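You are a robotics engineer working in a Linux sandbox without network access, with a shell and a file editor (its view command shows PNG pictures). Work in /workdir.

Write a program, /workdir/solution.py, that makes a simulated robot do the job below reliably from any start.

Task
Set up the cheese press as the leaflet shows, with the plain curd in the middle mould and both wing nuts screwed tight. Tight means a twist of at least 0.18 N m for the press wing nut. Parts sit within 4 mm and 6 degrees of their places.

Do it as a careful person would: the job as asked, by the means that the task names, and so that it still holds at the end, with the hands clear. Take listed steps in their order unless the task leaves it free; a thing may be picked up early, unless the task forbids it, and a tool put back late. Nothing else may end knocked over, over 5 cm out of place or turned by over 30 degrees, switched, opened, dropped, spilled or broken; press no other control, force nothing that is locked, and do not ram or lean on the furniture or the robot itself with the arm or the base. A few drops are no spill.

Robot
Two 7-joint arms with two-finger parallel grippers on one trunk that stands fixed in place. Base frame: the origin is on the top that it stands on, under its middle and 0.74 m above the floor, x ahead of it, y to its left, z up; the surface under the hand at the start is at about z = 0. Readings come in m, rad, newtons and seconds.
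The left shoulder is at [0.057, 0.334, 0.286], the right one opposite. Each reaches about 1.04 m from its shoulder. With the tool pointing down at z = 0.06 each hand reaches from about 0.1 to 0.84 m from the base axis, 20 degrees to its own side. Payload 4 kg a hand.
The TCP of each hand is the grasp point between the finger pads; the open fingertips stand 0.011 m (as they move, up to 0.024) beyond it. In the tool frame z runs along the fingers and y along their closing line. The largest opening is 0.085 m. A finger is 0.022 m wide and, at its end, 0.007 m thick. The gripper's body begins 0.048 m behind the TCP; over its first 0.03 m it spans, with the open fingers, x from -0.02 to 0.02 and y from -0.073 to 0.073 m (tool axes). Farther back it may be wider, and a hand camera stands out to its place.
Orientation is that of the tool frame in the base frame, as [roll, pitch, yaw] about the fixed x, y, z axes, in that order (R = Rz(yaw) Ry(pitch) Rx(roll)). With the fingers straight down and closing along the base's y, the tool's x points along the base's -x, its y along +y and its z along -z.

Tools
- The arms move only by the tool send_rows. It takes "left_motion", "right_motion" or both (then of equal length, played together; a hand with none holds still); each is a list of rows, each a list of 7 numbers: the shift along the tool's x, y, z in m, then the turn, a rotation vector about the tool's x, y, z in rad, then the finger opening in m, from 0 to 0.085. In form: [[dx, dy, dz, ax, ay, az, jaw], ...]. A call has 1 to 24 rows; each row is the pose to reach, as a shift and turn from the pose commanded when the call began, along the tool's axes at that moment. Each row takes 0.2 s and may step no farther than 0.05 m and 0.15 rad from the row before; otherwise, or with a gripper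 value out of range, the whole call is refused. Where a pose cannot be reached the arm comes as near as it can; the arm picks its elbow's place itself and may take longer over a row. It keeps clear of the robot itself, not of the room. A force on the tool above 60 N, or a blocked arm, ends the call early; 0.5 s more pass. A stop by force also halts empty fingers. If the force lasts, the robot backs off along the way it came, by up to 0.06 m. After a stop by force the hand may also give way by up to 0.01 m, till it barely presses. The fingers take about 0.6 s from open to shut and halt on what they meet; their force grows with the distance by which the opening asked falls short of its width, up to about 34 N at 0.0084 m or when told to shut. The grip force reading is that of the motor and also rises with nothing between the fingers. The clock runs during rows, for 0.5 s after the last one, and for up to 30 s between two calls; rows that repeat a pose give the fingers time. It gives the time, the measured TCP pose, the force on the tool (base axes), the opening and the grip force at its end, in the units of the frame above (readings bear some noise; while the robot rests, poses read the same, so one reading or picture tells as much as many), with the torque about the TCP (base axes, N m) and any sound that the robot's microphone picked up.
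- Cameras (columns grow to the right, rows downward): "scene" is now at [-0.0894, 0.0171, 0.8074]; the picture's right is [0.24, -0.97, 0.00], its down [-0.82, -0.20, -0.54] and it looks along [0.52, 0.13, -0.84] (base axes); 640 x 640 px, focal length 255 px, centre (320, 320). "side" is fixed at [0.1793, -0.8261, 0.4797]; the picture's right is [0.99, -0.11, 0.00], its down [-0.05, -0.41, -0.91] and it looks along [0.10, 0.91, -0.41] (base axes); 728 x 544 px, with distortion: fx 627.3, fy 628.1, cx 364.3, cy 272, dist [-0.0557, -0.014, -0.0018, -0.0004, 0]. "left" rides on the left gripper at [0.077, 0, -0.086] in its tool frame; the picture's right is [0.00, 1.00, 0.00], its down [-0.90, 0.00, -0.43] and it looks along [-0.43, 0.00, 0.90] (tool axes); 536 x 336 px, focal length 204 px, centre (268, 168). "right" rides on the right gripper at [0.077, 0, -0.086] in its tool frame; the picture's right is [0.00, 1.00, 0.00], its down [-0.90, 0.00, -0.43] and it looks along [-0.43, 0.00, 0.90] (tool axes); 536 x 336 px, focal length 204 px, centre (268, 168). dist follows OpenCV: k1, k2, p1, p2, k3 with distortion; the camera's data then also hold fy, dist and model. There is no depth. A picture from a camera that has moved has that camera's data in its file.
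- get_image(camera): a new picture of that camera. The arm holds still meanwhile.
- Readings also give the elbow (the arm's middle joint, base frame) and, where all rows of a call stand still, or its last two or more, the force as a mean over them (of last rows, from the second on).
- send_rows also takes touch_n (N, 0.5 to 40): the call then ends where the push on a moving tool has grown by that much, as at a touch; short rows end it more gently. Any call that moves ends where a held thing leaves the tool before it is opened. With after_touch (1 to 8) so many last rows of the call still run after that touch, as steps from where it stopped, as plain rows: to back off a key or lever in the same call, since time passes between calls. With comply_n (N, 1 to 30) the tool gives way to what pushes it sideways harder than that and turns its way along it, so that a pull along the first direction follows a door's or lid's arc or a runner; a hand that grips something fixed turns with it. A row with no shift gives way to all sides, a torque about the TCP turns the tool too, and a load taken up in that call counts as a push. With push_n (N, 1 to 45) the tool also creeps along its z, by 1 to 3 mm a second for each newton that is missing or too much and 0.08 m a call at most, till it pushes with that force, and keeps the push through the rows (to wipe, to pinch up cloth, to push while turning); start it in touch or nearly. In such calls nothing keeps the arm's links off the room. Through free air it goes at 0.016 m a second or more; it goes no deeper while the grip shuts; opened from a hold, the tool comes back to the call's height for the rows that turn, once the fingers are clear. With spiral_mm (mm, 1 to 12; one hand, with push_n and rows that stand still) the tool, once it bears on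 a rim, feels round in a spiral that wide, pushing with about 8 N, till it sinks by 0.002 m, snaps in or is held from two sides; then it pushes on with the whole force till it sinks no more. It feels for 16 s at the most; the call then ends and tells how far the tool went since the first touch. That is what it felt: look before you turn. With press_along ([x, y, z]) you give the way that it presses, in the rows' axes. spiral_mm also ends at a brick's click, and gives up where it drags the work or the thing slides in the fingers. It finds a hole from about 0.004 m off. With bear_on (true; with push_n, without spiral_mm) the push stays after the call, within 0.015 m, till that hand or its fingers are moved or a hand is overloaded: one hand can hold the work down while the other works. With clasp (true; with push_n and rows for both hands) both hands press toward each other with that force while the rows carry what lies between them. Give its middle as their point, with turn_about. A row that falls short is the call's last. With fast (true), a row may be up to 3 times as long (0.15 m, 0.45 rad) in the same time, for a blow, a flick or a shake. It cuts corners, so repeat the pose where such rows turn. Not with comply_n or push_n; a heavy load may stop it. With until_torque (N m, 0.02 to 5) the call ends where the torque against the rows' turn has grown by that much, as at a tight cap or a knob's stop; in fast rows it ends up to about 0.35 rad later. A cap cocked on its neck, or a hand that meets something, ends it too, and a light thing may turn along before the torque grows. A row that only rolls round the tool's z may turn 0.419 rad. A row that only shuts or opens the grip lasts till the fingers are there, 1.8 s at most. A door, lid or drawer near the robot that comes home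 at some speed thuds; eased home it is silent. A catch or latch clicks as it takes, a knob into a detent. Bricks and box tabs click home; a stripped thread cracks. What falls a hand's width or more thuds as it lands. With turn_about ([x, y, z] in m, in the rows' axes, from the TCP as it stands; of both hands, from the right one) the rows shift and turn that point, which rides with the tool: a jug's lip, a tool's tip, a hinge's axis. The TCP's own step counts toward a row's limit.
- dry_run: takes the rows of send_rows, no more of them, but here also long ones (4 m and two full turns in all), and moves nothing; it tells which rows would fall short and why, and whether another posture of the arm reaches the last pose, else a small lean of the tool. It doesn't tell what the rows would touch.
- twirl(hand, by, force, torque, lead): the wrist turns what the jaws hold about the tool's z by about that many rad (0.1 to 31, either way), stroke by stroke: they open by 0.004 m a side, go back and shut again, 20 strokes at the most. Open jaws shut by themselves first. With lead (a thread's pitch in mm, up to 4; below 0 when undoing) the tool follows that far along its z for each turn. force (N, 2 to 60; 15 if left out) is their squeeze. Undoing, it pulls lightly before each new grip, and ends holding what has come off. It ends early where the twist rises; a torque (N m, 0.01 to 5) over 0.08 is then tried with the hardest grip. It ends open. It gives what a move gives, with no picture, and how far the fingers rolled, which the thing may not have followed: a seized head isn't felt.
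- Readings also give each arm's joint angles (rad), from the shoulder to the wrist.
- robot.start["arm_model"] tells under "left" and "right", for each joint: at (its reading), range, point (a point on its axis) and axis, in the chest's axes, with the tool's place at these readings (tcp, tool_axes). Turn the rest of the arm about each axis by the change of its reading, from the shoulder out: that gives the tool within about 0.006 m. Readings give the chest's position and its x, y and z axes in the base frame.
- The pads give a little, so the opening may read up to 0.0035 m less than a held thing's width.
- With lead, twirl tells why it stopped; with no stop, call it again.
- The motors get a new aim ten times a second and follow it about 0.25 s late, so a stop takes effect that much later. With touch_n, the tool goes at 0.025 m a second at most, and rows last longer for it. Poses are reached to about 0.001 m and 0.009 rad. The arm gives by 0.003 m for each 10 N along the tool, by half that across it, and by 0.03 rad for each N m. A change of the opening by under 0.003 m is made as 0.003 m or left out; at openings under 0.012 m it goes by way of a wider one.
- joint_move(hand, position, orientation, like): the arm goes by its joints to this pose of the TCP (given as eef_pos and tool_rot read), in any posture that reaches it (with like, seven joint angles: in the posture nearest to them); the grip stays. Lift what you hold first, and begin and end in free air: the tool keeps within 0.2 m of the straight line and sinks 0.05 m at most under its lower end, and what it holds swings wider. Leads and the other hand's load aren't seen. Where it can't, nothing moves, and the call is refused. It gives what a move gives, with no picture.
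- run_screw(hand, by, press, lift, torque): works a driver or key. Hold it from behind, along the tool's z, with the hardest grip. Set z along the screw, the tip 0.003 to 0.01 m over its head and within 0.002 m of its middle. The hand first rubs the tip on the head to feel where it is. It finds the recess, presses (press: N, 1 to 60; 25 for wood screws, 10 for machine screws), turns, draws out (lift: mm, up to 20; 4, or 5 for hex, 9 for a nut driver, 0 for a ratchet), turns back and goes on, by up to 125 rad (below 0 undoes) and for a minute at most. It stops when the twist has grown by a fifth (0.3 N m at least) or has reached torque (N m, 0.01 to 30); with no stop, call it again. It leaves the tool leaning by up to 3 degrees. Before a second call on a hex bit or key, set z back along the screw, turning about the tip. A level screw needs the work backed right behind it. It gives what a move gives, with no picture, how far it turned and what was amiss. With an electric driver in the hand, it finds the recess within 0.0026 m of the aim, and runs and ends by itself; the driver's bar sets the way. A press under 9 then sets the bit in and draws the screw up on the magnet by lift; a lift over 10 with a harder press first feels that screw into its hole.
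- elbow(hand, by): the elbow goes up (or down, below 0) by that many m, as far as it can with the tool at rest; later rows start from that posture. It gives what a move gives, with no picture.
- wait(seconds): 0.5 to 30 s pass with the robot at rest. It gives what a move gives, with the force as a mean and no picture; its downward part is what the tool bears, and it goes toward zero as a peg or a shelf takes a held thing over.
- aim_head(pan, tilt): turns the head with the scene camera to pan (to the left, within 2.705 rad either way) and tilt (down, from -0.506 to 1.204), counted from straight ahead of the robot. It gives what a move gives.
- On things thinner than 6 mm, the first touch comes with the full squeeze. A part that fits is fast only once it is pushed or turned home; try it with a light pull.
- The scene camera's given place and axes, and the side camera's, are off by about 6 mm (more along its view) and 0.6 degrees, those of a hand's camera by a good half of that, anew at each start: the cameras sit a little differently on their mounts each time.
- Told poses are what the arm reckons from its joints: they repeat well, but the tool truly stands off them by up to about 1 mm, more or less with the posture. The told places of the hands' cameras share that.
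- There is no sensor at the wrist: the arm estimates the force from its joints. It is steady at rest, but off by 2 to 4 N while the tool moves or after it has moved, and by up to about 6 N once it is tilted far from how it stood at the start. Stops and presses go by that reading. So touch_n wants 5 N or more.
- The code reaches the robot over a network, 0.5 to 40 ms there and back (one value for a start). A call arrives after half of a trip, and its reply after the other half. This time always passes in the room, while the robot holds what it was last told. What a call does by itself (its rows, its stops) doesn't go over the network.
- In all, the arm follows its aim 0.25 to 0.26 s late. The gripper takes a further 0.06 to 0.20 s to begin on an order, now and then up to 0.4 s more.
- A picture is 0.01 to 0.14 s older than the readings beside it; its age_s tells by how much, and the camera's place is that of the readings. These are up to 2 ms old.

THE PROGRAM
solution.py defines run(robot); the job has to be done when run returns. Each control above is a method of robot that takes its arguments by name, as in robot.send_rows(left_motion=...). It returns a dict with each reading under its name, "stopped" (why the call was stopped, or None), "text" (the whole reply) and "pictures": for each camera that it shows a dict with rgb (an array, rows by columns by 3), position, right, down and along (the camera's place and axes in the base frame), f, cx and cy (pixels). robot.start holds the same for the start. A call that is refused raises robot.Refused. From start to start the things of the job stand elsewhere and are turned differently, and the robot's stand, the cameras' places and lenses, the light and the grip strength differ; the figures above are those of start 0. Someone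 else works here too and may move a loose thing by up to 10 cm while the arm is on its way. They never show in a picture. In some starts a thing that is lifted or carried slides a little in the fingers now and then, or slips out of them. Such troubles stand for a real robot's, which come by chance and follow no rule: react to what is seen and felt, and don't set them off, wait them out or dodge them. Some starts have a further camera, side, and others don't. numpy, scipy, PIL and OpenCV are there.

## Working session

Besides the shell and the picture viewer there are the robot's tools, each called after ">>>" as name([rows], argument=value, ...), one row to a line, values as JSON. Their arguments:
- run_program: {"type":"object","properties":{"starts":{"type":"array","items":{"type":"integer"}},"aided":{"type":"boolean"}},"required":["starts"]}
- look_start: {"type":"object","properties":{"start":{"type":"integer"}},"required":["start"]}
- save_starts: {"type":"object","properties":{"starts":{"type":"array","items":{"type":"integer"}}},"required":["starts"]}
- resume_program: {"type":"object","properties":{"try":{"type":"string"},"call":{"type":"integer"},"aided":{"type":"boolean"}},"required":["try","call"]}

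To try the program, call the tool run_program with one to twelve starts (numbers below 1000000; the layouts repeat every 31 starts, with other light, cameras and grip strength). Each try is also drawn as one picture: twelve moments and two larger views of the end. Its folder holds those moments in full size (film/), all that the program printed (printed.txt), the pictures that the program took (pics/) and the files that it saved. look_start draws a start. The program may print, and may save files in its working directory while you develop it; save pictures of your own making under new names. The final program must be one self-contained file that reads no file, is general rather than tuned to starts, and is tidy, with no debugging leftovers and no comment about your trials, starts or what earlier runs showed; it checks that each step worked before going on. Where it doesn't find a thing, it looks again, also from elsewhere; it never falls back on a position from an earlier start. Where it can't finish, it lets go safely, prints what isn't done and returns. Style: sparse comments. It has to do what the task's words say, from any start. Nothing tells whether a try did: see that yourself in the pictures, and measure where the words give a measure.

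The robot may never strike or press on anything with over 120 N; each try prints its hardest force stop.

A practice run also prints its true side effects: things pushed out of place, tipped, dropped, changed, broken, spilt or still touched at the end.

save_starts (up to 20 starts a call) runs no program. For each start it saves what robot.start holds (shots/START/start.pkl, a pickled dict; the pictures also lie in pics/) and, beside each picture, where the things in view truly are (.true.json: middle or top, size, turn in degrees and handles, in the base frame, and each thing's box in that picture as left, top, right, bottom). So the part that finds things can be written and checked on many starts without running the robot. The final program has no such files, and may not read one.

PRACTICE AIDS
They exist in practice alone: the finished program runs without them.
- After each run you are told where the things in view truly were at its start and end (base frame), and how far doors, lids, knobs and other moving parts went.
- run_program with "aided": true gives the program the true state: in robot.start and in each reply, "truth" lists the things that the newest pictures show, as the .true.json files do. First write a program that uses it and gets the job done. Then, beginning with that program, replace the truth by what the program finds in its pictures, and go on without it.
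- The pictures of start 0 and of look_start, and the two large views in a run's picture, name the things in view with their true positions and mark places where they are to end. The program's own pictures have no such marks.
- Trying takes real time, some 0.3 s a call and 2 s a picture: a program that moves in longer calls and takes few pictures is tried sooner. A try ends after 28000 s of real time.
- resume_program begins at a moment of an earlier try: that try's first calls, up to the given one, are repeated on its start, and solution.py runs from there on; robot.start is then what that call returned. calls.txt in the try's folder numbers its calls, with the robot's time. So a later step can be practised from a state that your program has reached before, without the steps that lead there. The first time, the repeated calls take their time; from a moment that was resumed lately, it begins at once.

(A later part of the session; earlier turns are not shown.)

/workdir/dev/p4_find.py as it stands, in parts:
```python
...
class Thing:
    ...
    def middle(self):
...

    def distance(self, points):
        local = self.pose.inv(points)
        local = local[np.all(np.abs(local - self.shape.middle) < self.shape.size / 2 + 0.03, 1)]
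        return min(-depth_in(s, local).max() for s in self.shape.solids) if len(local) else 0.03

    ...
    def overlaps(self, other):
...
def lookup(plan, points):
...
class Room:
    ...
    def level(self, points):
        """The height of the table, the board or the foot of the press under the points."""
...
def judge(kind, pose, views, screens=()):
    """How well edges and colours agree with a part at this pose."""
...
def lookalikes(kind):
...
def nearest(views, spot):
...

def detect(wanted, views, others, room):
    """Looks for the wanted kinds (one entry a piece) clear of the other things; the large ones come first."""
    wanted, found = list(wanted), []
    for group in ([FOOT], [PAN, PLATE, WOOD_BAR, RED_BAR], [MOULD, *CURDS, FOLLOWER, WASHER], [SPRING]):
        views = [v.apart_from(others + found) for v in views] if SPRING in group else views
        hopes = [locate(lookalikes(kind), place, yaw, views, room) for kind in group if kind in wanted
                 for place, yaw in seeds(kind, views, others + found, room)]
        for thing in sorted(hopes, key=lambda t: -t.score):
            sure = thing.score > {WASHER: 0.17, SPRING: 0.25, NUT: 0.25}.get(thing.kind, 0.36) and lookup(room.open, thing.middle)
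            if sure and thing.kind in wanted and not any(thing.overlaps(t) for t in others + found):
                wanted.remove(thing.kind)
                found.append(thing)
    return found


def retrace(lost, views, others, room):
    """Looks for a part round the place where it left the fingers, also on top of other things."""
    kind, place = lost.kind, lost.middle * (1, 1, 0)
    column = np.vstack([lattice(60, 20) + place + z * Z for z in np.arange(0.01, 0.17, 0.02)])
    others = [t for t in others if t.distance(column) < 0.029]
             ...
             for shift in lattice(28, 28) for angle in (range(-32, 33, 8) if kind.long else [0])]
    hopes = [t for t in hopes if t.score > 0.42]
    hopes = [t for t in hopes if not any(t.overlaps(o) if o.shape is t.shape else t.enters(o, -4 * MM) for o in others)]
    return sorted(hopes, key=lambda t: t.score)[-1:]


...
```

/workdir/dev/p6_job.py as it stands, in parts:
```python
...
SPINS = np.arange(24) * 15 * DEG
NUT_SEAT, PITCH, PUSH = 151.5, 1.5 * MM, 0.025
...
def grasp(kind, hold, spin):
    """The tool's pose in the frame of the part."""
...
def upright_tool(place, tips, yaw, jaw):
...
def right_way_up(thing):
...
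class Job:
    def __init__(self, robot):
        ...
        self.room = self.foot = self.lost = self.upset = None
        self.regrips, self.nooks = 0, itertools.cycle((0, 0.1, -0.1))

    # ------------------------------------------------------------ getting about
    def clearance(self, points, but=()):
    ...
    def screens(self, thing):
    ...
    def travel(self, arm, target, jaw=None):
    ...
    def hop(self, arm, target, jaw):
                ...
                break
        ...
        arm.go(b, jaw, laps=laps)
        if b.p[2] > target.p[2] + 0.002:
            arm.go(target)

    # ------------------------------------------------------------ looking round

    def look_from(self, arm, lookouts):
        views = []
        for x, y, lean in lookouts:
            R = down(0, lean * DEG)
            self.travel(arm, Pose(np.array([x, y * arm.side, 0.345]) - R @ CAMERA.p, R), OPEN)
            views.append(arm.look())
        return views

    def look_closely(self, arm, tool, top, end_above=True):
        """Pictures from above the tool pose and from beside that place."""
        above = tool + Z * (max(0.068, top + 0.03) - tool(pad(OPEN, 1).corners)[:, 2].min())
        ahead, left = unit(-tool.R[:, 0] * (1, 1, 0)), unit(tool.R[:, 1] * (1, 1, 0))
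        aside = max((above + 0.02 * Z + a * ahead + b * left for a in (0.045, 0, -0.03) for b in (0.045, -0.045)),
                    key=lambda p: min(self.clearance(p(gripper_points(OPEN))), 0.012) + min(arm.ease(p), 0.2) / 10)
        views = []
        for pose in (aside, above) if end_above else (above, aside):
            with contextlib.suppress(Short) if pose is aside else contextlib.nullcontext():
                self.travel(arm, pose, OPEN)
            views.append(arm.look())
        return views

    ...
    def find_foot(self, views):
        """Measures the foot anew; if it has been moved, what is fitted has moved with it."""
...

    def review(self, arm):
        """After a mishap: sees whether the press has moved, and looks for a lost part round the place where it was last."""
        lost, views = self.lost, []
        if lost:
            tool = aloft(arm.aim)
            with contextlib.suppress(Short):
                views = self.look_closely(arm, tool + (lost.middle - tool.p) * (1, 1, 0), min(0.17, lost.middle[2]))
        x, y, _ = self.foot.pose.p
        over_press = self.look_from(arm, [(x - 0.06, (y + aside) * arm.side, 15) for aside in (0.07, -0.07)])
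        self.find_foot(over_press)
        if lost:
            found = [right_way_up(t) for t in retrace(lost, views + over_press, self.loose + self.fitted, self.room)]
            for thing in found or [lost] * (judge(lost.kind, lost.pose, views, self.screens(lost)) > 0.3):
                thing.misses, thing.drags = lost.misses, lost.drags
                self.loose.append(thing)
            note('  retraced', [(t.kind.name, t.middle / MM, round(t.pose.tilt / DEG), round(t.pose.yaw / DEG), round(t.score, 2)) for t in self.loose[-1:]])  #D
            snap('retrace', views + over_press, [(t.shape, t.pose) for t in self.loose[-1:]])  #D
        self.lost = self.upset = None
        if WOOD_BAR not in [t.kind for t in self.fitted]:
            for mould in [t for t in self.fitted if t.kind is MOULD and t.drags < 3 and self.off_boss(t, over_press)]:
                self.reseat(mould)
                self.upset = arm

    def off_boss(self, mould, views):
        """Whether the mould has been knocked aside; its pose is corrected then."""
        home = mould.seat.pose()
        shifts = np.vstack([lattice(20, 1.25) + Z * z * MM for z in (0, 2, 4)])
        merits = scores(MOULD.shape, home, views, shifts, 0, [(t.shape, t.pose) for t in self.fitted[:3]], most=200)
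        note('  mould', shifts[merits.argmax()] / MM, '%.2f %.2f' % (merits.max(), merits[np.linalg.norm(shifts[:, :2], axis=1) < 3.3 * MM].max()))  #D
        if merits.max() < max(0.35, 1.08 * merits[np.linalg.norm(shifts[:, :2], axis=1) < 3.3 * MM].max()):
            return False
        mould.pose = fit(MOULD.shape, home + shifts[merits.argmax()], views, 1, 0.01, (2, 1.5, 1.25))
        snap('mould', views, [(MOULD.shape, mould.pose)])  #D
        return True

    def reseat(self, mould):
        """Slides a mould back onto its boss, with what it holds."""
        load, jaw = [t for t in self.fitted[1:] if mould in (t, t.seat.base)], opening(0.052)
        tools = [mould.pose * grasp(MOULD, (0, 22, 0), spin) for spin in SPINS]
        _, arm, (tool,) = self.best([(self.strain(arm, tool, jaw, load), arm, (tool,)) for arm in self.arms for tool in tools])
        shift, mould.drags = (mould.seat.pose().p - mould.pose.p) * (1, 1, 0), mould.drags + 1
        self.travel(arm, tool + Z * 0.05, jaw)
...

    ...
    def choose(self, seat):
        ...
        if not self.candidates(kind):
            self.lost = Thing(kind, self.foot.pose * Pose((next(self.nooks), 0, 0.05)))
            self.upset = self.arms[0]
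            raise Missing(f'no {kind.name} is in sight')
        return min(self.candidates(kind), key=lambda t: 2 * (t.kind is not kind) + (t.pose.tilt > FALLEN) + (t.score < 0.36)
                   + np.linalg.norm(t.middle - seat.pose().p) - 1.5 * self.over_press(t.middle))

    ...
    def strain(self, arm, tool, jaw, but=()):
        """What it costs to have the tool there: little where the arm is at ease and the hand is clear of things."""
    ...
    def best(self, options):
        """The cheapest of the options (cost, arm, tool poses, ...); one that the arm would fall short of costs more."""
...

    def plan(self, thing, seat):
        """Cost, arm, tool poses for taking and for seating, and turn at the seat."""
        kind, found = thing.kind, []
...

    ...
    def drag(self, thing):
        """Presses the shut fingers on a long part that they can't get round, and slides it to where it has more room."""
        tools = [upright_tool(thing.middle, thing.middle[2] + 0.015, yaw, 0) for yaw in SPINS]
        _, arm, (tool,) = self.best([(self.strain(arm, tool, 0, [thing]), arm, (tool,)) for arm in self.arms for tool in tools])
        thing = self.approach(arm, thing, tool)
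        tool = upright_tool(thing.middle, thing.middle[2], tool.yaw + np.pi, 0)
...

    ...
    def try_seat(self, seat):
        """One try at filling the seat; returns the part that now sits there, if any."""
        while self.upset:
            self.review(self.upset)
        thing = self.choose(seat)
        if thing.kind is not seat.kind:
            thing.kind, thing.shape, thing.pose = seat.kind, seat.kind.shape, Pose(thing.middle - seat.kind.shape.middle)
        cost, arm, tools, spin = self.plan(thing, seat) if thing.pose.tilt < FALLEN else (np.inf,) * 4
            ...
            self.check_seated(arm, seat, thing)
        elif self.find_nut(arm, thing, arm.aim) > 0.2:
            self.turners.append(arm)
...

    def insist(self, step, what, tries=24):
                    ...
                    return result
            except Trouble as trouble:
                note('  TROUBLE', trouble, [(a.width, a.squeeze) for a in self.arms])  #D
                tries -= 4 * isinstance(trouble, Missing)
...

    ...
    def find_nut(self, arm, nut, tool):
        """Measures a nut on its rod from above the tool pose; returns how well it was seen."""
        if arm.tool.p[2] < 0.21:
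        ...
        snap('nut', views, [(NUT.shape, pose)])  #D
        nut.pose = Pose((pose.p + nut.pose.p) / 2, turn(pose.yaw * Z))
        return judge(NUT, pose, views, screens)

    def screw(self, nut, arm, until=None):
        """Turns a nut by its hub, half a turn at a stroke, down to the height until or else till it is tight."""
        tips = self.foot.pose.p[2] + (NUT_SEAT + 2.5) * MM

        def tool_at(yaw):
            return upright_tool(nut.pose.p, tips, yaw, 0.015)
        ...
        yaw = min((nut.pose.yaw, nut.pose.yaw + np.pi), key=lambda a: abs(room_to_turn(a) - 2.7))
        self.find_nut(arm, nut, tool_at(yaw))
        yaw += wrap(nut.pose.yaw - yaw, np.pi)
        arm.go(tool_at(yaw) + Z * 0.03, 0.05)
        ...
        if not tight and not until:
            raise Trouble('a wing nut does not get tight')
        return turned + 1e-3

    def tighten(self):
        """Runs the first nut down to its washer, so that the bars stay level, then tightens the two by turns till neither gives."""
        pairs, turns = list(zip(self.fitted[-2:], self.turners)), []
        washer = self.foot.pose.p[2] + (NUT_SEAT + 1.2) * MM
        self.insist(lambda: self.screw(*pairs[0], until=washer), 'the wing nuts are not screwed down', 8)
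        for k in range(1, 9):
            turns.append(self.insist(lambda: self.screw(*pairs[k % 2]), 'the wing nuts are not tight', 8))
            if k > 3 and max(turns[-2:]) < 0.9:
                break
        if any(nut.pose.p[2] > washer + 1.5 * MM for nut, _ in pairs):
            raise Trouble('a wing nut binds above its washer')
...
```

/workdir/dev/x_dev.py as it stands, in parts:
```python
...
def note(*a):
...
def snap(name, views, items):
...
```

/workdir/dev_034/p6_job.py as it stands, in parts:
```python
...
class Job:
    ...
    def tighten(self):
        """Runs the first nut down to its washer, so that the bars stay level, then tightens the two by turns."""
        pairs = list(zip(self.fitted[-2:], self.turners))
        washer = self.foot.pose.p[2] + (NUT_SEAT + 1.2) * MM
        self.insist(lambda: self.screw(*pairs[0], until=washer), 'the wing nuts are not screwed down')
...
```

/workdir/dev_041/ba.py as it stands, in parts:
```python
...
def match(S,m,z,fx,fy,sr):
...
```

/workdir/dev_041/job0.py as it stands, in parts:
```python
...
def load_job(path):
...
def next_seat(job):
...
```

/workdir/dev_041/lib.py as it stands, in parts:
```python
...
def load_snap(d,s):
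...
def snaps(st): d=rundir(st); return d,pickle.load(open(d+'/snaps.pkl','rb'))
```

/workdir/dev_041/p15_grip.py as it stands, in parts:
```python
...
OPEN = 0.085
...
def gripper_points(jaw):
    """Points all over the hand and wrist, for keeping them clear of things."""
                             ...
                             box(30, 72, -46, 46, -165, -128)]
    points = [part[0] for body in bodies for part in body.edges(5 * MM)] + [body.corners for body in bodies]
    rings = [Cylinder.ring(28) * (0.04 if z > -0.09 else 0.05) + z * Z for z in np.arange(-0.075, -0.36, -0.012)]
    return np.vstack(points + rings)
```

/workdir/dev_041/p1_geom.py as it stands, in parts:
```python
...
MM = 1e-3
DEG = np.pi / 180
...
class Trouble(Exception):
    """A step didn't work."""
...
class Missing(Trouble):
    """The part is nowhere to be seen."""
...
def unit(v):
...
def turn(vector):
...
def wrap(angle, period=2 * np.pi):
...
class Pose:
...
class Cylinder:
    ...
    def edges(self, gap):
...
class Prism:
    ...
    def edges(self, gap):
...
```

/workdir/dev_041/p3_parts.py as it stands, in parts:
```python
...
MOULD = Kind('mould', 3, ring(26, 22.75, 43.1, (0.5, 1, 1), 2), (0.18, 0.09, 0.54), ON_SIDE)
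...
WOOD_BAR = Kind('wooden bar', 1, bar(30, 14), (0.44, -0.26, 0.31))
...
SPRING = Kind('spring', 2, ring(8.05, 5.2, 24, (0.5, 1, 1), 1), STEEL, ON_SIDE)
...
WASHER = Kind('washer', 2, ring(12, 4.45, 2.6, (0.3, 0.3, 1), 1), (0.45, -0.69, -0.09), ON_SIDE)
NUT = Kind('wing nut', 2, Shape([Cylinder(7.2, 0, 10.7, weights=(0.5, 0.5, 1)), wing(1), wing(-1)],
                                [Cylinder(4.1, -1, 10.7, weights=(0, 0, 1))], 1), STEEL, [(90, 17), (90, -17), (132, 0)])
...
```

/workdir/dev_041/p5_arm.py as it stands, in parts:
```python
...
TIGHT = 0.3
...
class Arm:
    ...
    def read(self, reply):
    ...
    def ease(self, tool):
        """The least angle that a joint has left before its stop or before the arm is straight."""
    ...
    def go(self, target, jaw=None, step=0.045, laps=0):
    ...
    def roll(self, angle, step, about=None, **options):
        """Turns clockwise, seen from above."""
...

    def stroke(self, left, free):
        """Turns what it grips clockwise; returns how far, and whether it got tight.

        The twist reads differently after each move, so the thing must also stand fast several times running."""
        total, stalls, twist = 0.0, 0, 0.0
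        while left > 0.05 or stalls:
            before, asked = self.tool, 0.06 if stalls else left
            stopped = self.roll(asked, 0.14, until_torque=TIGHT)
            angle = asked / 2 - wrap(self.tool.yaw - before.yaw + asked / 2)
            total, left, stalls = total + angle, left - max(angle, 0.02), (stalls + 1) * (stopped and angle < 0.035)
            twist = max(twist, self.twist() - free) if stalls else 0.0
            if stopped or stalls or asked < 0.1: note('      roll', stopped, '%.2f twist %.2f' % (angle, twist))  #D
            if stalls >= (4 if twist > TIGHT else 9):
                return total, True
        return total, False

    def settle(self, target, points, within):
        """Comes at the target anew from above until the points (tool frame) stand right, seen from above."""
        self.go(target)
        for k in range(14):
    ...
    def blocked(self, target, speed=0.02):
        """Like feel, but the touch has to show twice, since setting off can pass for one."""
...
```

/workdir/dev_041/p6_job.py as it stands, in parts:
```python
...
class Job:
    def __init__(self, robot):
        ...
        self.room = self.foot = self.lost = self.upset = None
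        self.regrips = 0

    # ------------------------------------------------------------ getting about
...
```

View /workdir/pics/a.png

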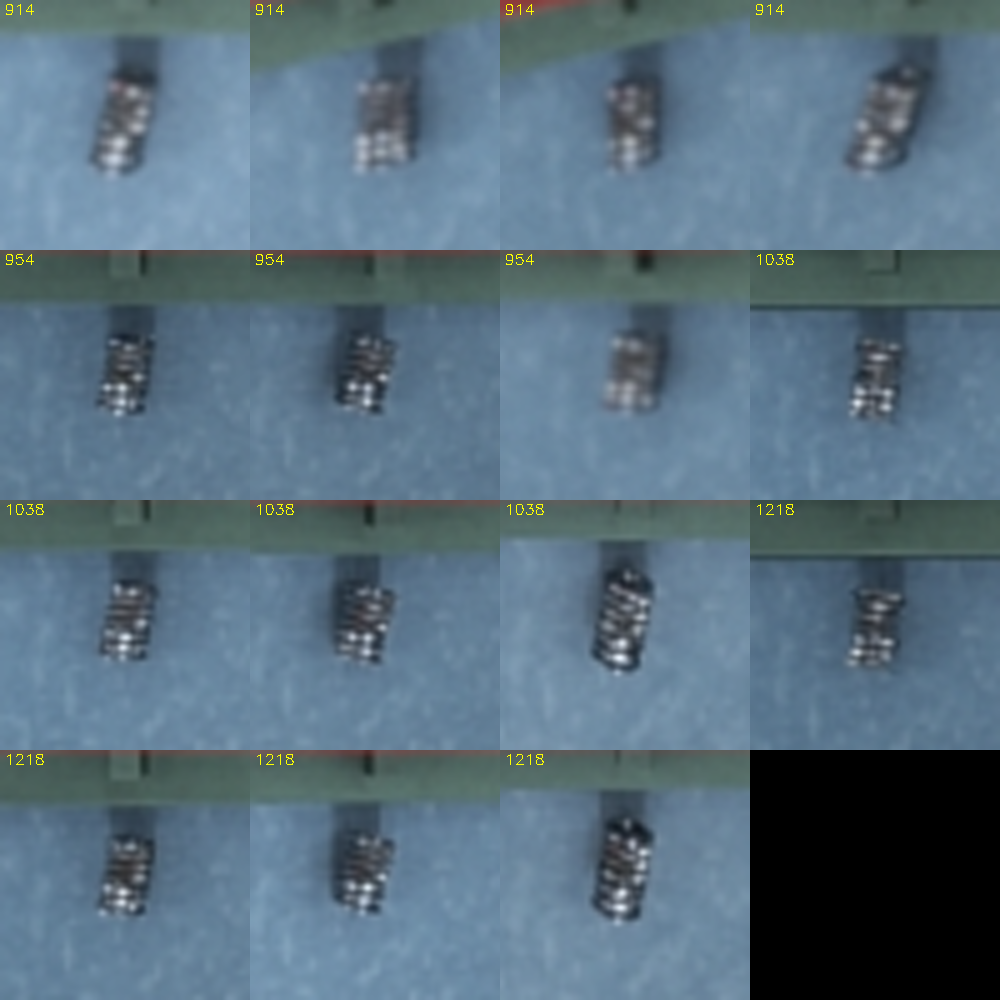

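```bash
cd /workdir && sed -n '/== tighten/,$p' runs/043_start3010/log.txt | grep -vE "steady" | sed -E 's/np.float64//g' | cut -c1-130 | sed -n 18,75p; cat /tmp/w/tq3.py
```

```text
1034     stroke False 3.15 total 8.2 w 14.4 [ 0.12  0.01 -0.49] [ 2.   0.  -2.1] q7 -1.93
1040     stroke False 3.14 total 9.2 w 14.4 [ 0.12 -0.39 -0.39] [-0.4  0.2 -1.9] q7 -1.93
1046     stroke False 3.13 total 10.2 w 14.4 [ 0.52  0.01 -0.49] [-0.1 -0.3 -0.6] q7 -1.92
1052     stroke False 3.15 total 11.2 w 14.4 [-0.08  0.11 -0.49] [ 1.6  1.  -2.9] q7 -1.92
1057       roll True 0.18 twist 0.00
1058       roll True 0.46 twist 0.00
1062       roll True 0.03 twist 0.27
1066       roll True 0.02 twist 0.41
1067       roll False 0.05 twist 0.00
1068       roll True 0.14 twist 0.00
1072       roll True 0.01 twist 0.59
1076       roll True 0.00 twist 0.59
1080       roll True -0.01 twist 0.59
1084       roll True -0.01 twist 0.59
1084     stroke True 0.86 total 11.5 w 21.8 [-1.98  2.01 -0.49] [ 2.5 -2.3  0.4] q7 -0.03
1092   nut [-0.02  0.01 -0.06] z 152.0 yaw 23 judge 0.45
1101     stroke False 3.53 total 1.1 w 14.4 [ 0.2   0.08 -0.19] [ 0.   0.1 -0.5] q7 -1.88
1107     stroke False 3.15 total 2.1 w 14.4 [-0.1   0.28 -0.29] [ 0.2 -0.2 -0.9] q7 -1.90
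1113     stroke False 3.14 total 3.1 w 14.4 [-0.2   0.28 -0.29] [-0.4  0.1 -3.4] q7 -1.91
1118       roll True 1.46 twist 0.00
1122       roll True 0.01 twist 0.45
1126       roll True 0.03 twist 0.45
1127       roll False 0.05 twist 0.00
1128       roll True 0.12 twist 0.00
1132       roll True 0.01 twist 0.59
1136       roll True 0.00 twist 0.59
1140       roll True -0.01 twist 0.65
1144       roll True -0.01 twist 0.65
1144     stroke True 1.66 total 3.7 w 21.8 [-0.6   2.68 -0.29] [ 1.1 -0.8 -1.1] q7 -0.55
1152   nut [-0.54 -1.3  -1.13] z 147.3 yaw 39 judge 0.44
1160       roll True 0.46 twist 0.00
1164       roll True 0.02 twist 0.53
1168       roll True 0.02 twist 0.53
1172       roll True 0.03 twist 0.54
1173       roll False 0.05 twist 0.00
1174       roll True 0.15 twist 0.00
1178       roll True -0.00 twist 0.42
1179       roll False 0.05 twist 0.00
1180    stop stopped in row 10 (right hand): the held thing left the tool; the commanded pose is now the measured one [ 8.   1.  -
1180   TROUBLE stopped in row 10 (right hand): the held thing left the tool; the commanded pose is now the measured one [(0.085, 0
1191   nut [-1.38 -1.71 -2.24] z 145.6 yaw -56 judge 0.06
1199    stop stopped in row 10 (right hand): the held thing left the tool; the commanded pose is now the measured one [ 7.2 -1.3 -
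1199   TROUBLE stopped in row 10 (right hand): the held thing left the tool; the commanded pose is now the measured one [(0.085, 0
1210   nut [-0.5  -0.91 -2.15] z 144.6 yaw -0 judge 0.02
1218    stop stopped in row 10 (right hand): the held thing left the tool; the commanded pose is now the measured one [ 6.   0.7 -
1218   TROUBLE stopped in row 10 (right hand): the held thing left the tool; the commanded pose is now the measured one [(0.085, 0
1229   nut [-0.72  1.24 -2.57] z 143.1 yaw -2 judge 0.02
1237    stop stopped in row 9 (right hand): the held thing left the tool; the commanded pose is now the measured one [ 1.4  0.3 -0
1237   TROUBLE stopped in row 9 (right hand): the held thing left the tool; the commanded pose is now the measured one [(0.085, 0.
1249   nut [ 0.24 -1.26 -3.54] z 140.9 yaw -2 judge 0.01
1257       roll True 0.13 twist 0.00
1258    stop stopped in row 7 (right hand): the held thing left the tool; the commanded pose is now the measured one [ 4.8  0.5 -1
1258   TROUBLE stopped in row 7 (right hand): the held thing left the tool; the commanded pose is now the measured one [(0.085, 0.
1269   nut [ 0.43 -0.54 -3.52] z 139.1 yaw -1 judge 0.01
1277    stop stopped in row 8 (right hand): the held thing left the tool; the commanded pose is now the measured one [ 2.8  0.  -1
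1277   TROUBLE stopped in row 8 (right hand): the held thing left the tool; the commanded pose is now the measured one [(0.085, 0.
1288   nut [ 1.43 -2.14 -3.22] z 137.7 yaw 9 judge 0.00
1296       roll True 0.24 twist 0.00
import glob,re,sys
for f in sorted(glob.glob('/workdir/runs/%s_start*/log.txt'%sys.argv[1])):
    t=open(f).read()
    if '== tighten' not in t: continue
    F=re.findall(r'grip 1[45]\.\d.*F (\S+)',t); out=[];cur=''
    for l in t[t.index('== tighten'):].split('\n'):
        m=re.search(r'roll (\w+) (\S+) twist (\S+)',l)
        if m: cur+=' %s%s%s'%('' if m.group(1)=='True' else '~',m.group(2).replace('0.','.'),'' if m.group(3)=='0.00' else '/'+m.group(3).replace('0.','.'))
        m=re.search(r'stroke (\w+) \S+ total (\S+) w (\S+)',l)
        if m and cur: out.append('  [%s %s w%s]%s'%(m.group(1)[0],m.group(2),m.group(3),cur)); cur=''
    print(f.split('/')[-2],'F',F[-1:]); print('\n'.join(o[:150] for o in out[:6]))
```

```bash
cd /workdir && ./py /tmp/w/tq3.py 043 | cut -c1-220 | head -60
```

```text
043_start2045 F ['25.3']
  [T 11.7 w15.2] .89 .34 .03/.40 .01/.42 .00/.42 .01/.42
  [T 4.5 w15.2] 1.42 .01/.17 .01/.24 .01/.37 .01/.44
  [T 0.2 w15.2] .46 .02/.53 .01/.55 .00/.55 -.00/.58
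  [T 0.2 w15.2] .45 .02/.45 .00/.45 .00/.45 .00/.45
043_start3008 F ['18.6']
  [F 5.3 w15.5] 1.88
  [F 6.3 w15.5] .58
  [T 11.0 w15.5] 2.16 .02/.31 .01/.37 .01/.37 .01/.42
  [T 1.7 w15.5] 1.86 .01/.28 .01/.28 .01/.30 .01/.39
  [T 0.2 w15.5] .47 .03/.67 .01/.67 .00/.67 .00/.67
  [T 0.2 w16.8] .47 .03/.52 .01/.52 .02/.55 .02/.55
043_start3010 F ['20.5']
  [T 11.5 w21.8] .18 .46 .03/.27 .02/.41 ~.05 .14 .01/.59 .00/.59 -.01/.59 -.01/.59
  [T 3.7 w21.8] 1.46 .01/.45 .03/.45 ~.05 .12 .01/.59 .00/.59 -.01/.65 -.01/.65
043_start3013 F ['24.0']
  [T 11.1 w15.6] 2.77 .04 .01/.56 .01/.56 -.00/.56 .01/.70
  [T 2.6 w15.2] 1.45 .01/.05 .02/.07 .01/.12 .00/.26 .00/.26 .01/.37
  [T 0.2 w15.2] .45 .01/.45 .02/.45 .00/.45 .01/.45
  [T 0.2 w15.2] .45 .03/.51 .01/.51 .00/.53 .01/.53
043_start3015 F ['40.2']
  [F 7.2 w15.6] .37
  [F 11.2 w14.8] 3.11
  [T 11.2 w14.8] .01/.01 .00/.01 .01/.09 .00/.09 .00/.12 .01/.12 .00/.12 .00/.12 .00/.12
  [T 2.5 w14.8] 1.44 .01/.21 .00/.21 .01/.23 .00/.23 -.00/.23 .00/.23 .01/.23 .00/.23 -.00/.23
  [T 0.1 w14.8] .43 .02 .01/.22 .00/.22 .00/.22 .00/.22 .01/.22 .00/.22 .01/.22 -.00/.22
  [T 0.1 w14.8] .44 .01/.17 .00/.17 .00/.17 .00/.34
043_start3017 F ['35.2']
  [T 10.9 w14.8] .59 1.21 .35 .01/.19 .01/.25 .00/.25 .00/.25 .00/.25 .00/.25 .00/.25 .00/.25 .00/.25
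  [T 1.6 w14.8] 1.96 .00/.14 .00/.14 .00/.14 .00/.14 .00/.20 .00/.21 .00/.21 .00/.21 .00/.21
  [T 0.1 w14.8] .44 .00/.21 .00/.21 .00/.21 .01/.21 .00/.21 .00/.21 .00/.21 .01/.28 .00/.28
  [T 0.2 w14.8] .45 .00/.08 .00/.08 .00/.08 .00/.08 .00/.08 .01/.08 -.00/.08 .00/.09 .01/.12
043_start3018 F ['21.5']
  [F 1.2 w15.7] 1.62
  [F 6.2 w15.7] .76 1.88 .46 ~.04
  [F 8.2 w15.7] 2.46
  [F 9.2 w15.7] 1.42
  [T 11.1 w15.0] 2.71 .01/.22 .01/.22 .01/.24 .01/.30 .00/.30 .01/.30 .00/.30 -.00/.30 .01/.32
  [T 2.5 w15.0] 1.44 .01/.17 .02/.21 .01/.33 .01/.33
043_start3019 F ['17.3']
  [T 11.2 w16.0] 2.90 .02/.33 .02/.33 .01/.38 .01/.48
  [T 2.5 w16.8] 1.39 .01/.34 .02/.34 .01/.34 .01/.34
  [T 0.2 w16.8] .50 .02/.42 .02/.54 .02/.54 .01/.54
  [T 0.2 w16.0] .48 .02/.37 .00/.40 -.00/.47 .01/.55
043_start3022 F ['28.8']
  [T 11.4 w15.1] .51 .00/.51 .01/.51 .01/.51 .01/.51
  [F 2.0 w14.5] .40
  [T 3.5 w15.1] 1.51 .03/.47 .00/.47 .00/.47 .01/.47
  [T 0.2 w15.1] .45 .03/.42 .01/.63 -.00/.63 .00/.63
  [T 0.2 w15.1] .43 .04 .01/.54 .01/.54 -.00/.54 .00/.54
```

```bash
cd /workdir && mkdir -p dev_043 && cp dev/p*.py dev_043/ && cat > /tmp/w/e1.py <<'E'
import sys; sys.path.insert(0,'/workdir')
from dev.ed import ed
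ed('p15_grip.py',"""    points = [part[0] for body in bodies for part in body.edges(5 * MM)] + [body.corners for body in bodies]
""","""    points = [part[0] for body in bodies for part in body.edges(5 * MM)]
    points += [(a + b) / 2 for body in bodies for a, b in itertools.combinations_with_replacement(body.corners, 2)]
""")
ed('p6_job.py',"""        self.regrips, self.nooks = 0, itertools.cycle((0, 0.1, -0.1))
""","""        self.regrips = 0
""")
ed('p6_job.py',"""        if b.p[2] > target.p[2] + 0.002:
            arm.go(target)
""","""        if b.p[2] > target.p[2] + 0.002:
            if self.lowest_over(target, points, 2 * MM, [arm.held]) is target:
                arm.go(target)
            elif arm.blocked(target):
                raise Trouble(f'the {arm.name} hand met something on its way down')

    def lowest_over(self, tool, points, gap, but=()):
        \"\"\"The tool pose, or as near to it as the points (tool frame) can come from above and keep the gap to all things.\"\"\"
        things = [t for t in self.loose + self.fitted if t not in but]
        for z in np.arange(0.2 - tool(points)[:, 2].min(), -0.008, -0.008).clip(0):
            if any(t.distance(tool(points) + Z * z) < gap for t in things):
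                return tool + Z * (z + 0.008)
        return tool
""")
ed('p6_job.py',"""        ahead, left = unit(-tool.R[:, 0] * (1, 1, 0)), unit(tool.R[:, 1] * (1, 1, 0))
        aside = max((above + 0.02 * Z + a * ahead + b * left for a in (0.045, 0, -0.03) for b in (0.045, -0.045)),
                    key=lambda p: min(self.clearance(p(gripper_points(OPEN))), 0.012) + min(arm.ease(p), 0.2) / 10)
        views = []
        for pose in (aside, above) if end_above else (above, aside):
            with contextlib.suppress(Short) if pose is aside else contextlib.nullcontext():
                self.travel(arm, pose, OPEN)
""","""        ahead, left, hand = unit(-tool.R[:, 0] * (1, 1, 0)), unit(tool.R[:, 1] * (1, 1, 0)), gripper_points(OPEN)
        aside = max((above + 0.02 * Z + a * ahead + b * left for a in (0.045, 0, -0.03) for b in (0.045, -0.045)),
                    key=lambda p: min(self.clearance(p(hand)), 0.012) + min(arm.ease(p), 0.2) / 10)
        views = []
        for pose in (aside, above) if end_above else (above, aside):
            with contextlib.suppress(Short) if pose is aside else contextlib.nullcontext():
                self.travel(arm, self.lowest_over(pose, hand, 5 * MM), OPEN)
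""")
s=open('/workdir/dev/p6_job.py').read()
a=s.index("    def review(self, arm):"); b=s.index("    def off_boss(")
s=s[:a]+'''    def review(self, arm):
        """After a mishap: sees whether the press has moved, and looks for a part that is lost."""
        x, y, _ = self.foot.pose.p
        views = self.look_from(arm, [(x - 0.06, (y + aside) * arm.side, 15) for aside in (0.07, -0.07)])
        self.find_foot(views)
        lost, self.lost, self.upset = self.lost, None, None
        if lost:
            self.seek(lost, views)
        if WOOD_BAR not in [t.kind for t in self.fitted]:
            for mould in [t for t in self.fitted if t.kind is MOULD and t.drags < 3 and self.off_boss(t, views)]:
                self.upset = arm
                self.reseat(mould)

    def seek(self, lost, views):
        """Looks from close by round the place where a part was last or may be; returns whether it is found."""
        kind, top, others = lost.kind, min(0.17, lost.middle[2]), self.loose + self.fitted
        arm, tool = self.easiest([upright_tool(lost.middle, max(0.068, top + 0.03), yaw, OPEN) for yaw in SPINS], OPEN)
        close = []
        with contextlib.suppress(Short):
            close = self.look_closely(arm, tool, top)
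        lost.score = judge(kind, lost.pose, close, self.screens(lost))
        found = retrace(lost, close + views, others, self.room) + detect(lookalikes(kind), close + views, others, self.room)
        found = [t for t in found if t.kind is kind] or found or ([lost] if lost.score > 0.3 else [])
        note('  retraced', [(t.kind.name, t.middle / MM, round(t.pose.tilt / DEG), round(t.pose.yaw / DEG), round(float(t.score), 2)) for t in found])  #D
        snap('retrace', close + views[:2], [(t.shape, t.pose) for t in [lost] + found])  #D
        if found:
            thing = right_way_up(max(found, key=lambda t: t.score))
            thing.misses, thing.drags = lost.misses, lost.drags
            self.loose.append(thing)
        return bool(found)

'''+s[b:]
open('/workdir/dev/p6_job.py','w').write(s)
ed('p6_job.py',"""        tools = [mould.pose * grasp(MOULD, (0, 22, 0), spin) for spin in SPINS]
        _, arm, (tool,) = self.best([(self.strain(arm, tool, jaw, load), arm, (tool,)) for arm in self.arms for tool in tools])
""","""        arm, tool = self.easiest([mould.pose * grasp(MOULD, (0, 22, 0), spin) for spin in SPINS], jaw, load)
""")
ed('p6_job.py',"""        tools = [upright_tool(thing.middle, thing.middle[2] + 0.015, yaw, 0) for yaw in SPINS]
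        _, arm, (tool,) = self.best([(self.strain(arm, tool, 0, [thing]), arm, (tool,)) for arm in self.arms for tool in tools])
""","""        arm, tool = self.easiest([upright_tool(thing.middle, thing.middle[2] + 0.015, yaw, 0) for yaw in SPINS], 0, [thing])
""")
ed('p6_job.py',"""    def plan(self, thing, seat):
""","""    def easiest(self, tools, jaw, but=()):
        _, arm, (tool,) = self.best([(self.strain(arm, tool, jaw, but), arm, (tool,)) for arm in self.arms for tool in tools])
        return arm, tool

    def plan(self, thing, seat):
""")
ed('p6_job.py',"""            self.lost = Thing(kind, self.foot.pose * Pose((next(self.nooks), 0, 0.05)))
            self.upset = self.arms[0]
            raise Missing(f'no {kind.name} is in sight')
""","""            hunches = [t.pose for t in detect(lookalikes(kind) * 2, views, self.loose + self.fitted, self.room, 0.35)]
            nooks = [self.foot.pose * Pose((x, 0, 0.05)) for x in (0, 0.1, -0.1)]
            note('  hunches', [p.p / MM for p in hunches])  #D
            if not any(self.seek(Thing(kind, pose), views) for pose in hunches[:3] + nooks):
                raise Missing(f'no {kind.name} is in sight')
""")
ed('p4_find.py',"""def detect(wanted, views, others, room):""","""def detect(wanted, views, others, room, strictness=1):""")
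ed('p4_find.py',"""            sure = thing.score > {WASHER: 0.17, SPRING: 0.25, NUT: 0.25}.get(thing.kind, 0.36) and lookup(room.open, thing.middle)
            if sure and thing.kind in wanted and not any(thing.overlaps(t) for t in others + found):
""","""            sure = thing.score > strictness * {WASHER: 0.17, SPRING: 0.25, NUT: 0.25}.get(thing.kind, 0.36)
            if sure and thing.kind in wanted and lookup(room.open, thing.middle) and not any(map(thing.overlaps, others + found)):
""")
ed('p4_find.py',"""    hopes = [t for t in hopes if t.score > 0.42]
""","""    hopes = [t for t in hopes if t.score > 0.42 and not room.buries(t.pose(t.shape.core))]
""")
ed('p4_find.py',"""    def distance(self, points):
        cloth =""","""    def buries(self, points):
        return np.mean(self.level(points) - points[:, 2] > 4 * MM) > 0.12

    def distance(self, points):
        cloth =""")
# nuts
s=open('/workdir/dev/p5_arm.py').read()
a=s.index("    def stroke(self"); b=s.index("    def settle(")
s=s[:a]+'''    def stroke(self, left, free):
        """Turns a wing nut clockwise; returns how far, and whether it got tight.

        The twist reads differently after each move, so the nut must also stand fast several times running,
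        unless its wings pry the fingers open, which takes more than the twist that is needed."""
        total, stalls, wary, twist, pried = 0.0, 0, 0, 0.0, max(self.width, 0.0152) + 1.2 * MM
        while left > 0.05 or stalls:
            before, asked = self.tool, 0.06 if stalls else min(left, 0.14) if wary > 0 else left
            stopped = self.roll(asked, 0.14, until_torque=TIGHT if wary > 0 else TIGHT - 0.05)
            angle = asked / 2 - wrap(self.tool.yaw - before.yaw + asked / 2)
            total, left, wary = total + angle, left - max(angle, 0.02), 5 if stopped else wary - 1
            stalls = stalls + 1 if stopped and angle < 0.035 else 0
            twist = max(twist, self.twist() - free) if stalls else 0.0
            if stopped or wary > 0: note('      roll', stopped, '%.2f twist %.2f w %.1f' % (angle, twist, self.width / MM))  #D
            if self.width > pried or stalls >= (4 if twist > TIGHT else 9):
                return total, True
        return total, False

'''+s[b:]
open('/workdir/dev/p5_arm.py','w').write(s)
ed('p6_job.py',"""        nut.pose = Pose((pose.p + nut.pose.p) / 2, turn(pose.yaw * Z))
        return judge(NUT, pose, views, screens)
""","""        seen = judge(NUT, pose, views, screens) > 0.2
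        if seen:
            nut.pose = Pose((pose.p + nut.pose.p) / 2, turn(pose.yaw * Z))
        return seen
""")
ed('p6_job.py',"""returns how well it was seen.""","""returns whether it is there.""")
ed('p6_job.py',"""        elif self.find_nut(arm, thing, arm.aim) > 0.2:""","""        elif self.find_nut(arm, thing, arm.aim):""")
ed('p6_job.py',"""        tips = self.foot.pose.p[2] + (NUT_SEAT + 2.5) * MM

""","""        while self.upset:
            self.review(self.upset)
        tips, self.upset = self.foot.pose.p[2] + (NUT_SEAT + 2.5) * MM, arm

""")
ed('p6_job.py',"""        self.find_nut(arm, nut, tool_at(yaw))
        yaw +=""","""        if not self.find_nut(arm, nut, tool_at(yaw)):
            raise Trouble('a wing nut is not where it was')
        yaw +=""")
ed('p6_job.py',"""            raise Trouble('a wing nut does not get tight')
""","""            raise Trouble('a wing nut does not get tight')
        self.upset = None
""")
ed('p6_job.py',"""        pairs, turns = list(zip(self.fitted[-2:], self.turners)), []
""","""        pairs = list(zip(self.fitted[-2:], self.turners))
""")
ed('p6_job.py',"""            turns.append(self.insist(lambda: self.screw(*pairs[k % 2]), 'the wing nuts are not tight', 8))
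            if k > 3 and max(turns[-2:]) < 0.9:
                break
""","""            if self.insist(lambda: self.screw(*pairs[k % 2]), 'the wing nuts are not tight', 8) < 0.9 and k > 2:
                break
""")
ed('p6_job.py',"""            except Trouble as trouble:
                note('  TROUBLE', trouble,""","""            except (Trouble, ValueError) as trouble:
                if isinstance(trouble, ValueError): note(traceback.format_exc())  #D
                note('  TROUBLE', trouble,""")
E
python /tmp/w/e1.py && ./mk dev/x_dev.py && grep -h " nut \[" runs/04[013]_start*/log.txt | grep -v 3010 | sed -E 's/.*judge //' | sort -n | head -20 | tr '\n' ' '; grep -h " nut \[" runs/04[013]_start*/log.txt | wc -l
```

```text
2048 solution.py
0.00 0.01 0.01 0.02 0.02 0.02 0.06 0.33 0.34 0.37 0.37 0.38 0.39 0.39 0.39 0.40 0.40 0.40 0.41 0.41 187
```

```bash
cd /workdir && cat > /tmp/w/t_seek.py <<'E'
from dev.job0 import *
import dev.lib
dev.lib.note=lambda *a:print('   ',*a)
def states(d): return sorted(int(os.path.basename(f)[5:-4]) for f in glob.glob(d+'/state*.pkl'))
d,S=snaps('043_start2045')
job=load_job('043_start2045/state875.pkl')
job.loose=[t for t in job.loose if t.kind is not SPRING]
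print([(t.kind.name,(t.middle/MM).round()) for t in job.loose])
V=[load_snap(d,s)[0] for s in S if s['name']=='survey' and s['call']==1038]
t0=time.time(); H=detect(lookalikes(SPRING)*2,V,job.loose+job.fitted,job.room,0.35); print([(t.kind.name,(t.middle/MM).round(),round(t.score,2)) for t in H],time.time()-t0)
C=[load_snap(d,s)[0] for s in S if s['name'].startswith('see') and s['call']==1230]
job.look_closely=lambda *a:C; job.feasible=lambda *a:True
t0=time.time(); print(job.seek(Thing(SPRING,H[0].pose),V),time.time()-t0)
for x in (0,0.1,-0.1):
    lost=Thing(SPRING,job.foot.pose*Pose((x,0,0.05)))
    arm,tool=job.easiest([upright_tool(lost.middle, max(0.068, lost.middle[2] + 0.03), yaw, OPEN) for yaw in SPINS], OPEN)
    t0=time.time(); p=job.lowest_over(tool,gripper_points(OPEN),5*MM); print(arm.name,tool.p,tool.yaw/DEG,p.p,job.strain(arm,tool,OPEN),time.time()-t0,len(gripper_points(OPEN)))
E
./py /tmp/w/t_seek.py; grep -A3 "left the tool" runs/043_start3009/log.txt | cut -c1-150|head -5;  grep -n "retraced" runs/043_start3024/log.txt | cut -c1-200 | head -3;  grep -B3 "left the tool" runs/043_start3024/log.txt | cut -c1-150|head -5
```

```text
[('red bar', array([252., 269.,  23.])), ('washer', array([ 255., -256.,   17.])), ('washer', array([ 255., -196.,   17.])), ('wing nut', array([ 260., -101.,   17.])), ('wing nut', array([151.,  74.,   9.]))]
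[('wing nut', array([201., 171.,   7.]), np.float64(0.21))] 8.64534616470337
      retraced [('spring', array([197.18, 173.15,   6.77]), 89, 80, 0.3)]
True 18.8641095161438
right [ 0.38 -0.    0.11] -60.00000000000001 [ 0.38 -0.    0.11] 0.9828106270855896 0.039484500885009766 1800
left [0.38 0.1  0.11] -90.00000000000001 [0.38 0.1  0.11] 3.8944112897147023 0.036287546157836914 1800
right [ 0.38 -0.1   0.11] 89.99999999999999 [ 0.38 -0.1   0.11] 3.8939155223218145 0.03501319885253906 1800
 306    stop stopped in row 7 (right hand): the held thing left the tool; the commanded pose is now the measured one [-0.7  0.   1.7] [ 0.04 -0.31  0.
 306   TROUBLE stopped in row 7 (right hand): the held thing left the tool; the commanded pose is now the measured one [(0.0851, 0.0), (0.0389, 0.0)]
 310      steady [0.1 0.1 0.  0.1]
 314      steady [0.  0.1 0.  0.1]
 327   foot 0.80 0.79 [-0.14 -0.75 -0.  ] -0.17
81: 271   retraced [('mould', array([355.85, -25.84,  26.62]), 86, 0, np.float64(0.45))]
 244   there 0.67 support 0.90
 249   there 0.66 support 0.89
 251   grip 50.3 [-0.49  0.13 -0.03] F 19.2 jaw 47.0
 254    stop stopped in row 6 (right hand): the held thing left the tool; the commanded pose is now the measured one [ 1.2 -0.7 -1. ] [ 0.31  0.19 -0.
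 254   TROUBLE stopped in row 6 (right hand): the held thing left the tool; the commanded pose is now the measured one [(0.0851, 0.0), (0.046, 0.0)]
```

```bash
cd /workdir && cat > /tmp/w/t_seek2.py <<'E'
from dev.job0 import *
import dev.lib,re
dev.lib.note=lambda *a:print('   ',*a)
def states(d): return sorted(int(os.path.basename(f)[5:-4]) for f in glob.glob(d+'/state*.pkl'))
for d in sorted(glob.glob('/workdir/runs/04[0-3]_start*')):
    if not os.path.exists(d+'/snaps.pkl'): continue
    S=pickle.load(open(d+'/snaps.pkl','rb')); name=os.path.basename(d)
    for c in sorted({s['call'] for s in S if s['name']=='retrace'})[:2]:
        st=[s for s in states(d) if s<c]
        if not st: continue
        job=load_job(name+'/state%d.pkl'%st[-1]); L=[load_snap(d,s) for s in S if s['name']=='retrace' and s['call']==c]
        V=[l[0] for l in L]; kind=next_seat(job).kind
        if len(V)<4: continue
        spot=V[1].tool.p*(1,1,0)+Z*0.1
        mine=[t for t in job.loose if t.kind is kind]
        # drop the one that is no longer seen
        gone=min(mine,key=lambda t:judge(kind,t.pose,nearest(V,t.middle),job.screens(t))); job.loose.remove(gone)
        job.look_closely=lambda *a:V[:2]; job.feasible=lambda *a:True
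        print(name,c,kind.name,[l.strip()[:150] for l in open(d+'/log.txt') if re.match(r'\s*%d\s+retraced'%c,l)])
        t0=time.time(); job.seek(Thing(kind,Pose(spot,gone.pose.R)),V[2:]); print('     %.0fs'%(time.time()-t0))
E
./py /tmp/w/t_seek2.py 2>&1 | sed -E 's/np.float64//g; s/array//g'
```

```text
Still running in the background as job /tmp/bash_jobs.1000/384d298e4ef9 (pid 12850).
```

```bash
cat /tmp/bash_jobs.1000/384d298e4ef9/stdout | cut -c1-260
```

```text
041_start2028 81 whey pan ["81   retraced [('whey pan', ([494.44, 275.74,  13.88]), 0, 90, (0.8))]"]
      retraced [('whey pan', ([494.45, 275.76,  13.85]), 1, 90, 0.8), ('whey pan', ([494.45, 275.73,  13.84]), 1, 90, 0.8)]
     62s
041_start2028 811 red bar ["811   retraced [('red bar', ([240.31, 269.03,  21.73]), 0, 99, (0.88))]"]
      retraced [('red bar', ([240.29, 269.09,  21.66]), 0, 99, 0.88), ('red bar', ([240.25, 269.08,  21.67]), 0, 99, 0.88)]
     30s
041_start2039 247 mould ["247   retraced [('mould', ([368.9 , 114.38,  80.96]), 0, 60, (0.57))]"]
      retraced [('mould', ([369.11, 115.01,  72.47]), 1, 0, 0.73), ('mould', ([ 466.75, -142.14,   24.76]), 0, 0, 0.81)]
     16s
041_start2039 1093 wing nut ["1093   retraced [('wing nut', ([ 401.35, -135.43,   16.46]), 88, -164, (0.51))]"]
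      retraced [('wing nut', ([ 401.39, -135.34,   15.73]), 90, -164, 0.34)]
     101s
041_start2042 924 wing nut ["924   retraced [('wing nut', ([203.39, -16.21,   9.29]), 0, 67, (0.61))]"]
      retraced [('wing nut', ([203.39, -16.2 ,   9.28]), 0, 67, 0.61), ('wing nut', ([203.25, -16.28,   9.03]), 0, 67, 0.61)]
     42s
041_start2050 288 chilli curd ["288   retraced [('chilli curd', ([ 415.86, -295.58,   20.63]), 0, 0, (0.85))]"]
      retraced [('chilli curd', ([ 415.84, -295.57,   20.63]), 0, 0, 0.85), ('chilli curd', ([ 415.85, -295.6 ,   20.6 ]), 0, 0, 0.85)]
     10s
041_start2050 779 red bar ["779   retraced [('red bar', ([252.35, 269.48,  21.85]), 0, 90, (0.94))]"]
      retraced [('red bar', ([252.35, 269.47,  21.83]), 0, 90, 0.94), ('red bar', ([252.3 , 269.38,  21.83]), 0, 90, 0.95)]
     32s
041_start2053 761 spring ["761   retraced [('spring', ([306.92, -91.6 ,  20.98]), 0, -57, (0.71))]"]
      retraced [('spring', ([306.97, -91.42,  22.14]), 0, 0, 0.72), ('spring', ([306.91, -91.63,  20.77]), 0, 0, 0.7)]
     20s
041_start2055 164 draining plate ["164   retraced [('draining plate', ([404.8 , 289.51,  14.91]), 1, 90, (0.71))]"]
      retraced [('draining plate', ([404.78, 289.52,  14.98]), 1, 90, 0.71), ('draining plate', ([404.8 , 289.83,  15.  ]), 1, 90, 0.75)]
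     109s
041_start2055 822 red bar ["822   retraced [('red bar', ([251.08, 268.14,  21.29]), 0, 86, (0.93))]"]
      retraced [('red bar', ([251.07, 268.14,  21.3 ]), 0, 86, 0.94), ('red bar', ([251.07, 268.19,  21.39]), 0, 86, 0.94)]
     32s
041_start2065 160 draining plate ["160   retraced [('draining plate', ([354.85, 290.59,  14.39]), 0, 90, (0.79))]"]
      retraced [('draining plate', ([354.85, 290.59,  14.41]), 0, 90, 0.79), ('draining plate', ([354.87, 290.67,  14.38]), 0, 90, 0.84)]
     47s
041_start2065 205 draining plate ["205   retraced [('draining plate', ([342.89, 191.59,  28.39]), 1, 92, (0.53))]"]
      retraced [('draining plate', ([339.87, 242.31,  32.39]), 0, 92, 0.61), ('draining plate', ([342.77, 246.16,  17.69]), 2, 91, 0.65)]
     86s
041_start2070 125 draining plate ["125   retraced [('draining plate', ([372.81, 279.97,  30.51]), 0, 87, (0.48))]"]
      retraced [('draining plate', ([375.91, 341.5 ,  29.74]), 1, 90, 0.54), ('draining plate', ([375.41, 339.5 ,  32.74]), 10, 89, 0.59)]
     94s
043_start2045 162 draining plate ["162   retraced [('draining plate', ([300.85,   4.81,  14.42]), 1, 91, (0.83))]"]
      retraced [('draining plate', ([300.85,   4.79,  14.42]), 1, 91, 0.83), ('draining plate', ([300.85,   4.81,  14.44]), 1, 91, 0.83)]
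     120s
043_start2045 914 spring ["914   retraced [('spring', ([254.58, -96.99,  13.35]), 21, -15, (0.47))]"]
      retraced []
     12s
043_start3013 422 herb curd ["422   retraced [('herb curd', ([ 415.4 , -210.  ,   21.02]), 0, 0, (0.79))]"]
      retraced [('herb curd', ([ 415.4 , -209.99,   21.02]), 0, 0, 0.79), ('herb curd', ([ 415.37, -210.  ,   20.98]), 0, 0, 0.75)]
     12s
043_start3013 776 red bar ["776   retraced [('red bar', ([251.05, 267.82,  22.23]), 0, 90, (0.92))]"]
      retraced [('red bar', ([251.05, 267.81,  22.23]), 0, 90, 0.92), ('red bar', ([251.06, 267.76,  22.11]), 0, 90, 0.92)]
     35s
043_start3024 271 mould ["271   retraced [('mould', ([355.85, -25.84,  26.62]), 86, 0, (0.45))]"]
      retraced [('mould', ([428.97, -72.1 ,  37.26]), 15, 0, 0.42), ('mould', ([429.49, -81.45,  29.78]), 0, 0, 0.79)]
     8s
```

```bash
cd /workdir && python - <<'E'
from dev.ed import ed
ed('p6_job.py',"right_way_up(max(found, key=lambda t: t.score))","right_way_up(max(found, key=lambda t: t.score - np.linalg.norm(t.middle - lost.middle)))")
E
./mk dev/x_dev.py; python -m pyflakes solution.py 2>&1 | head
```

```text
2048 solution.py
python3.13: No module named pyflakes
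```

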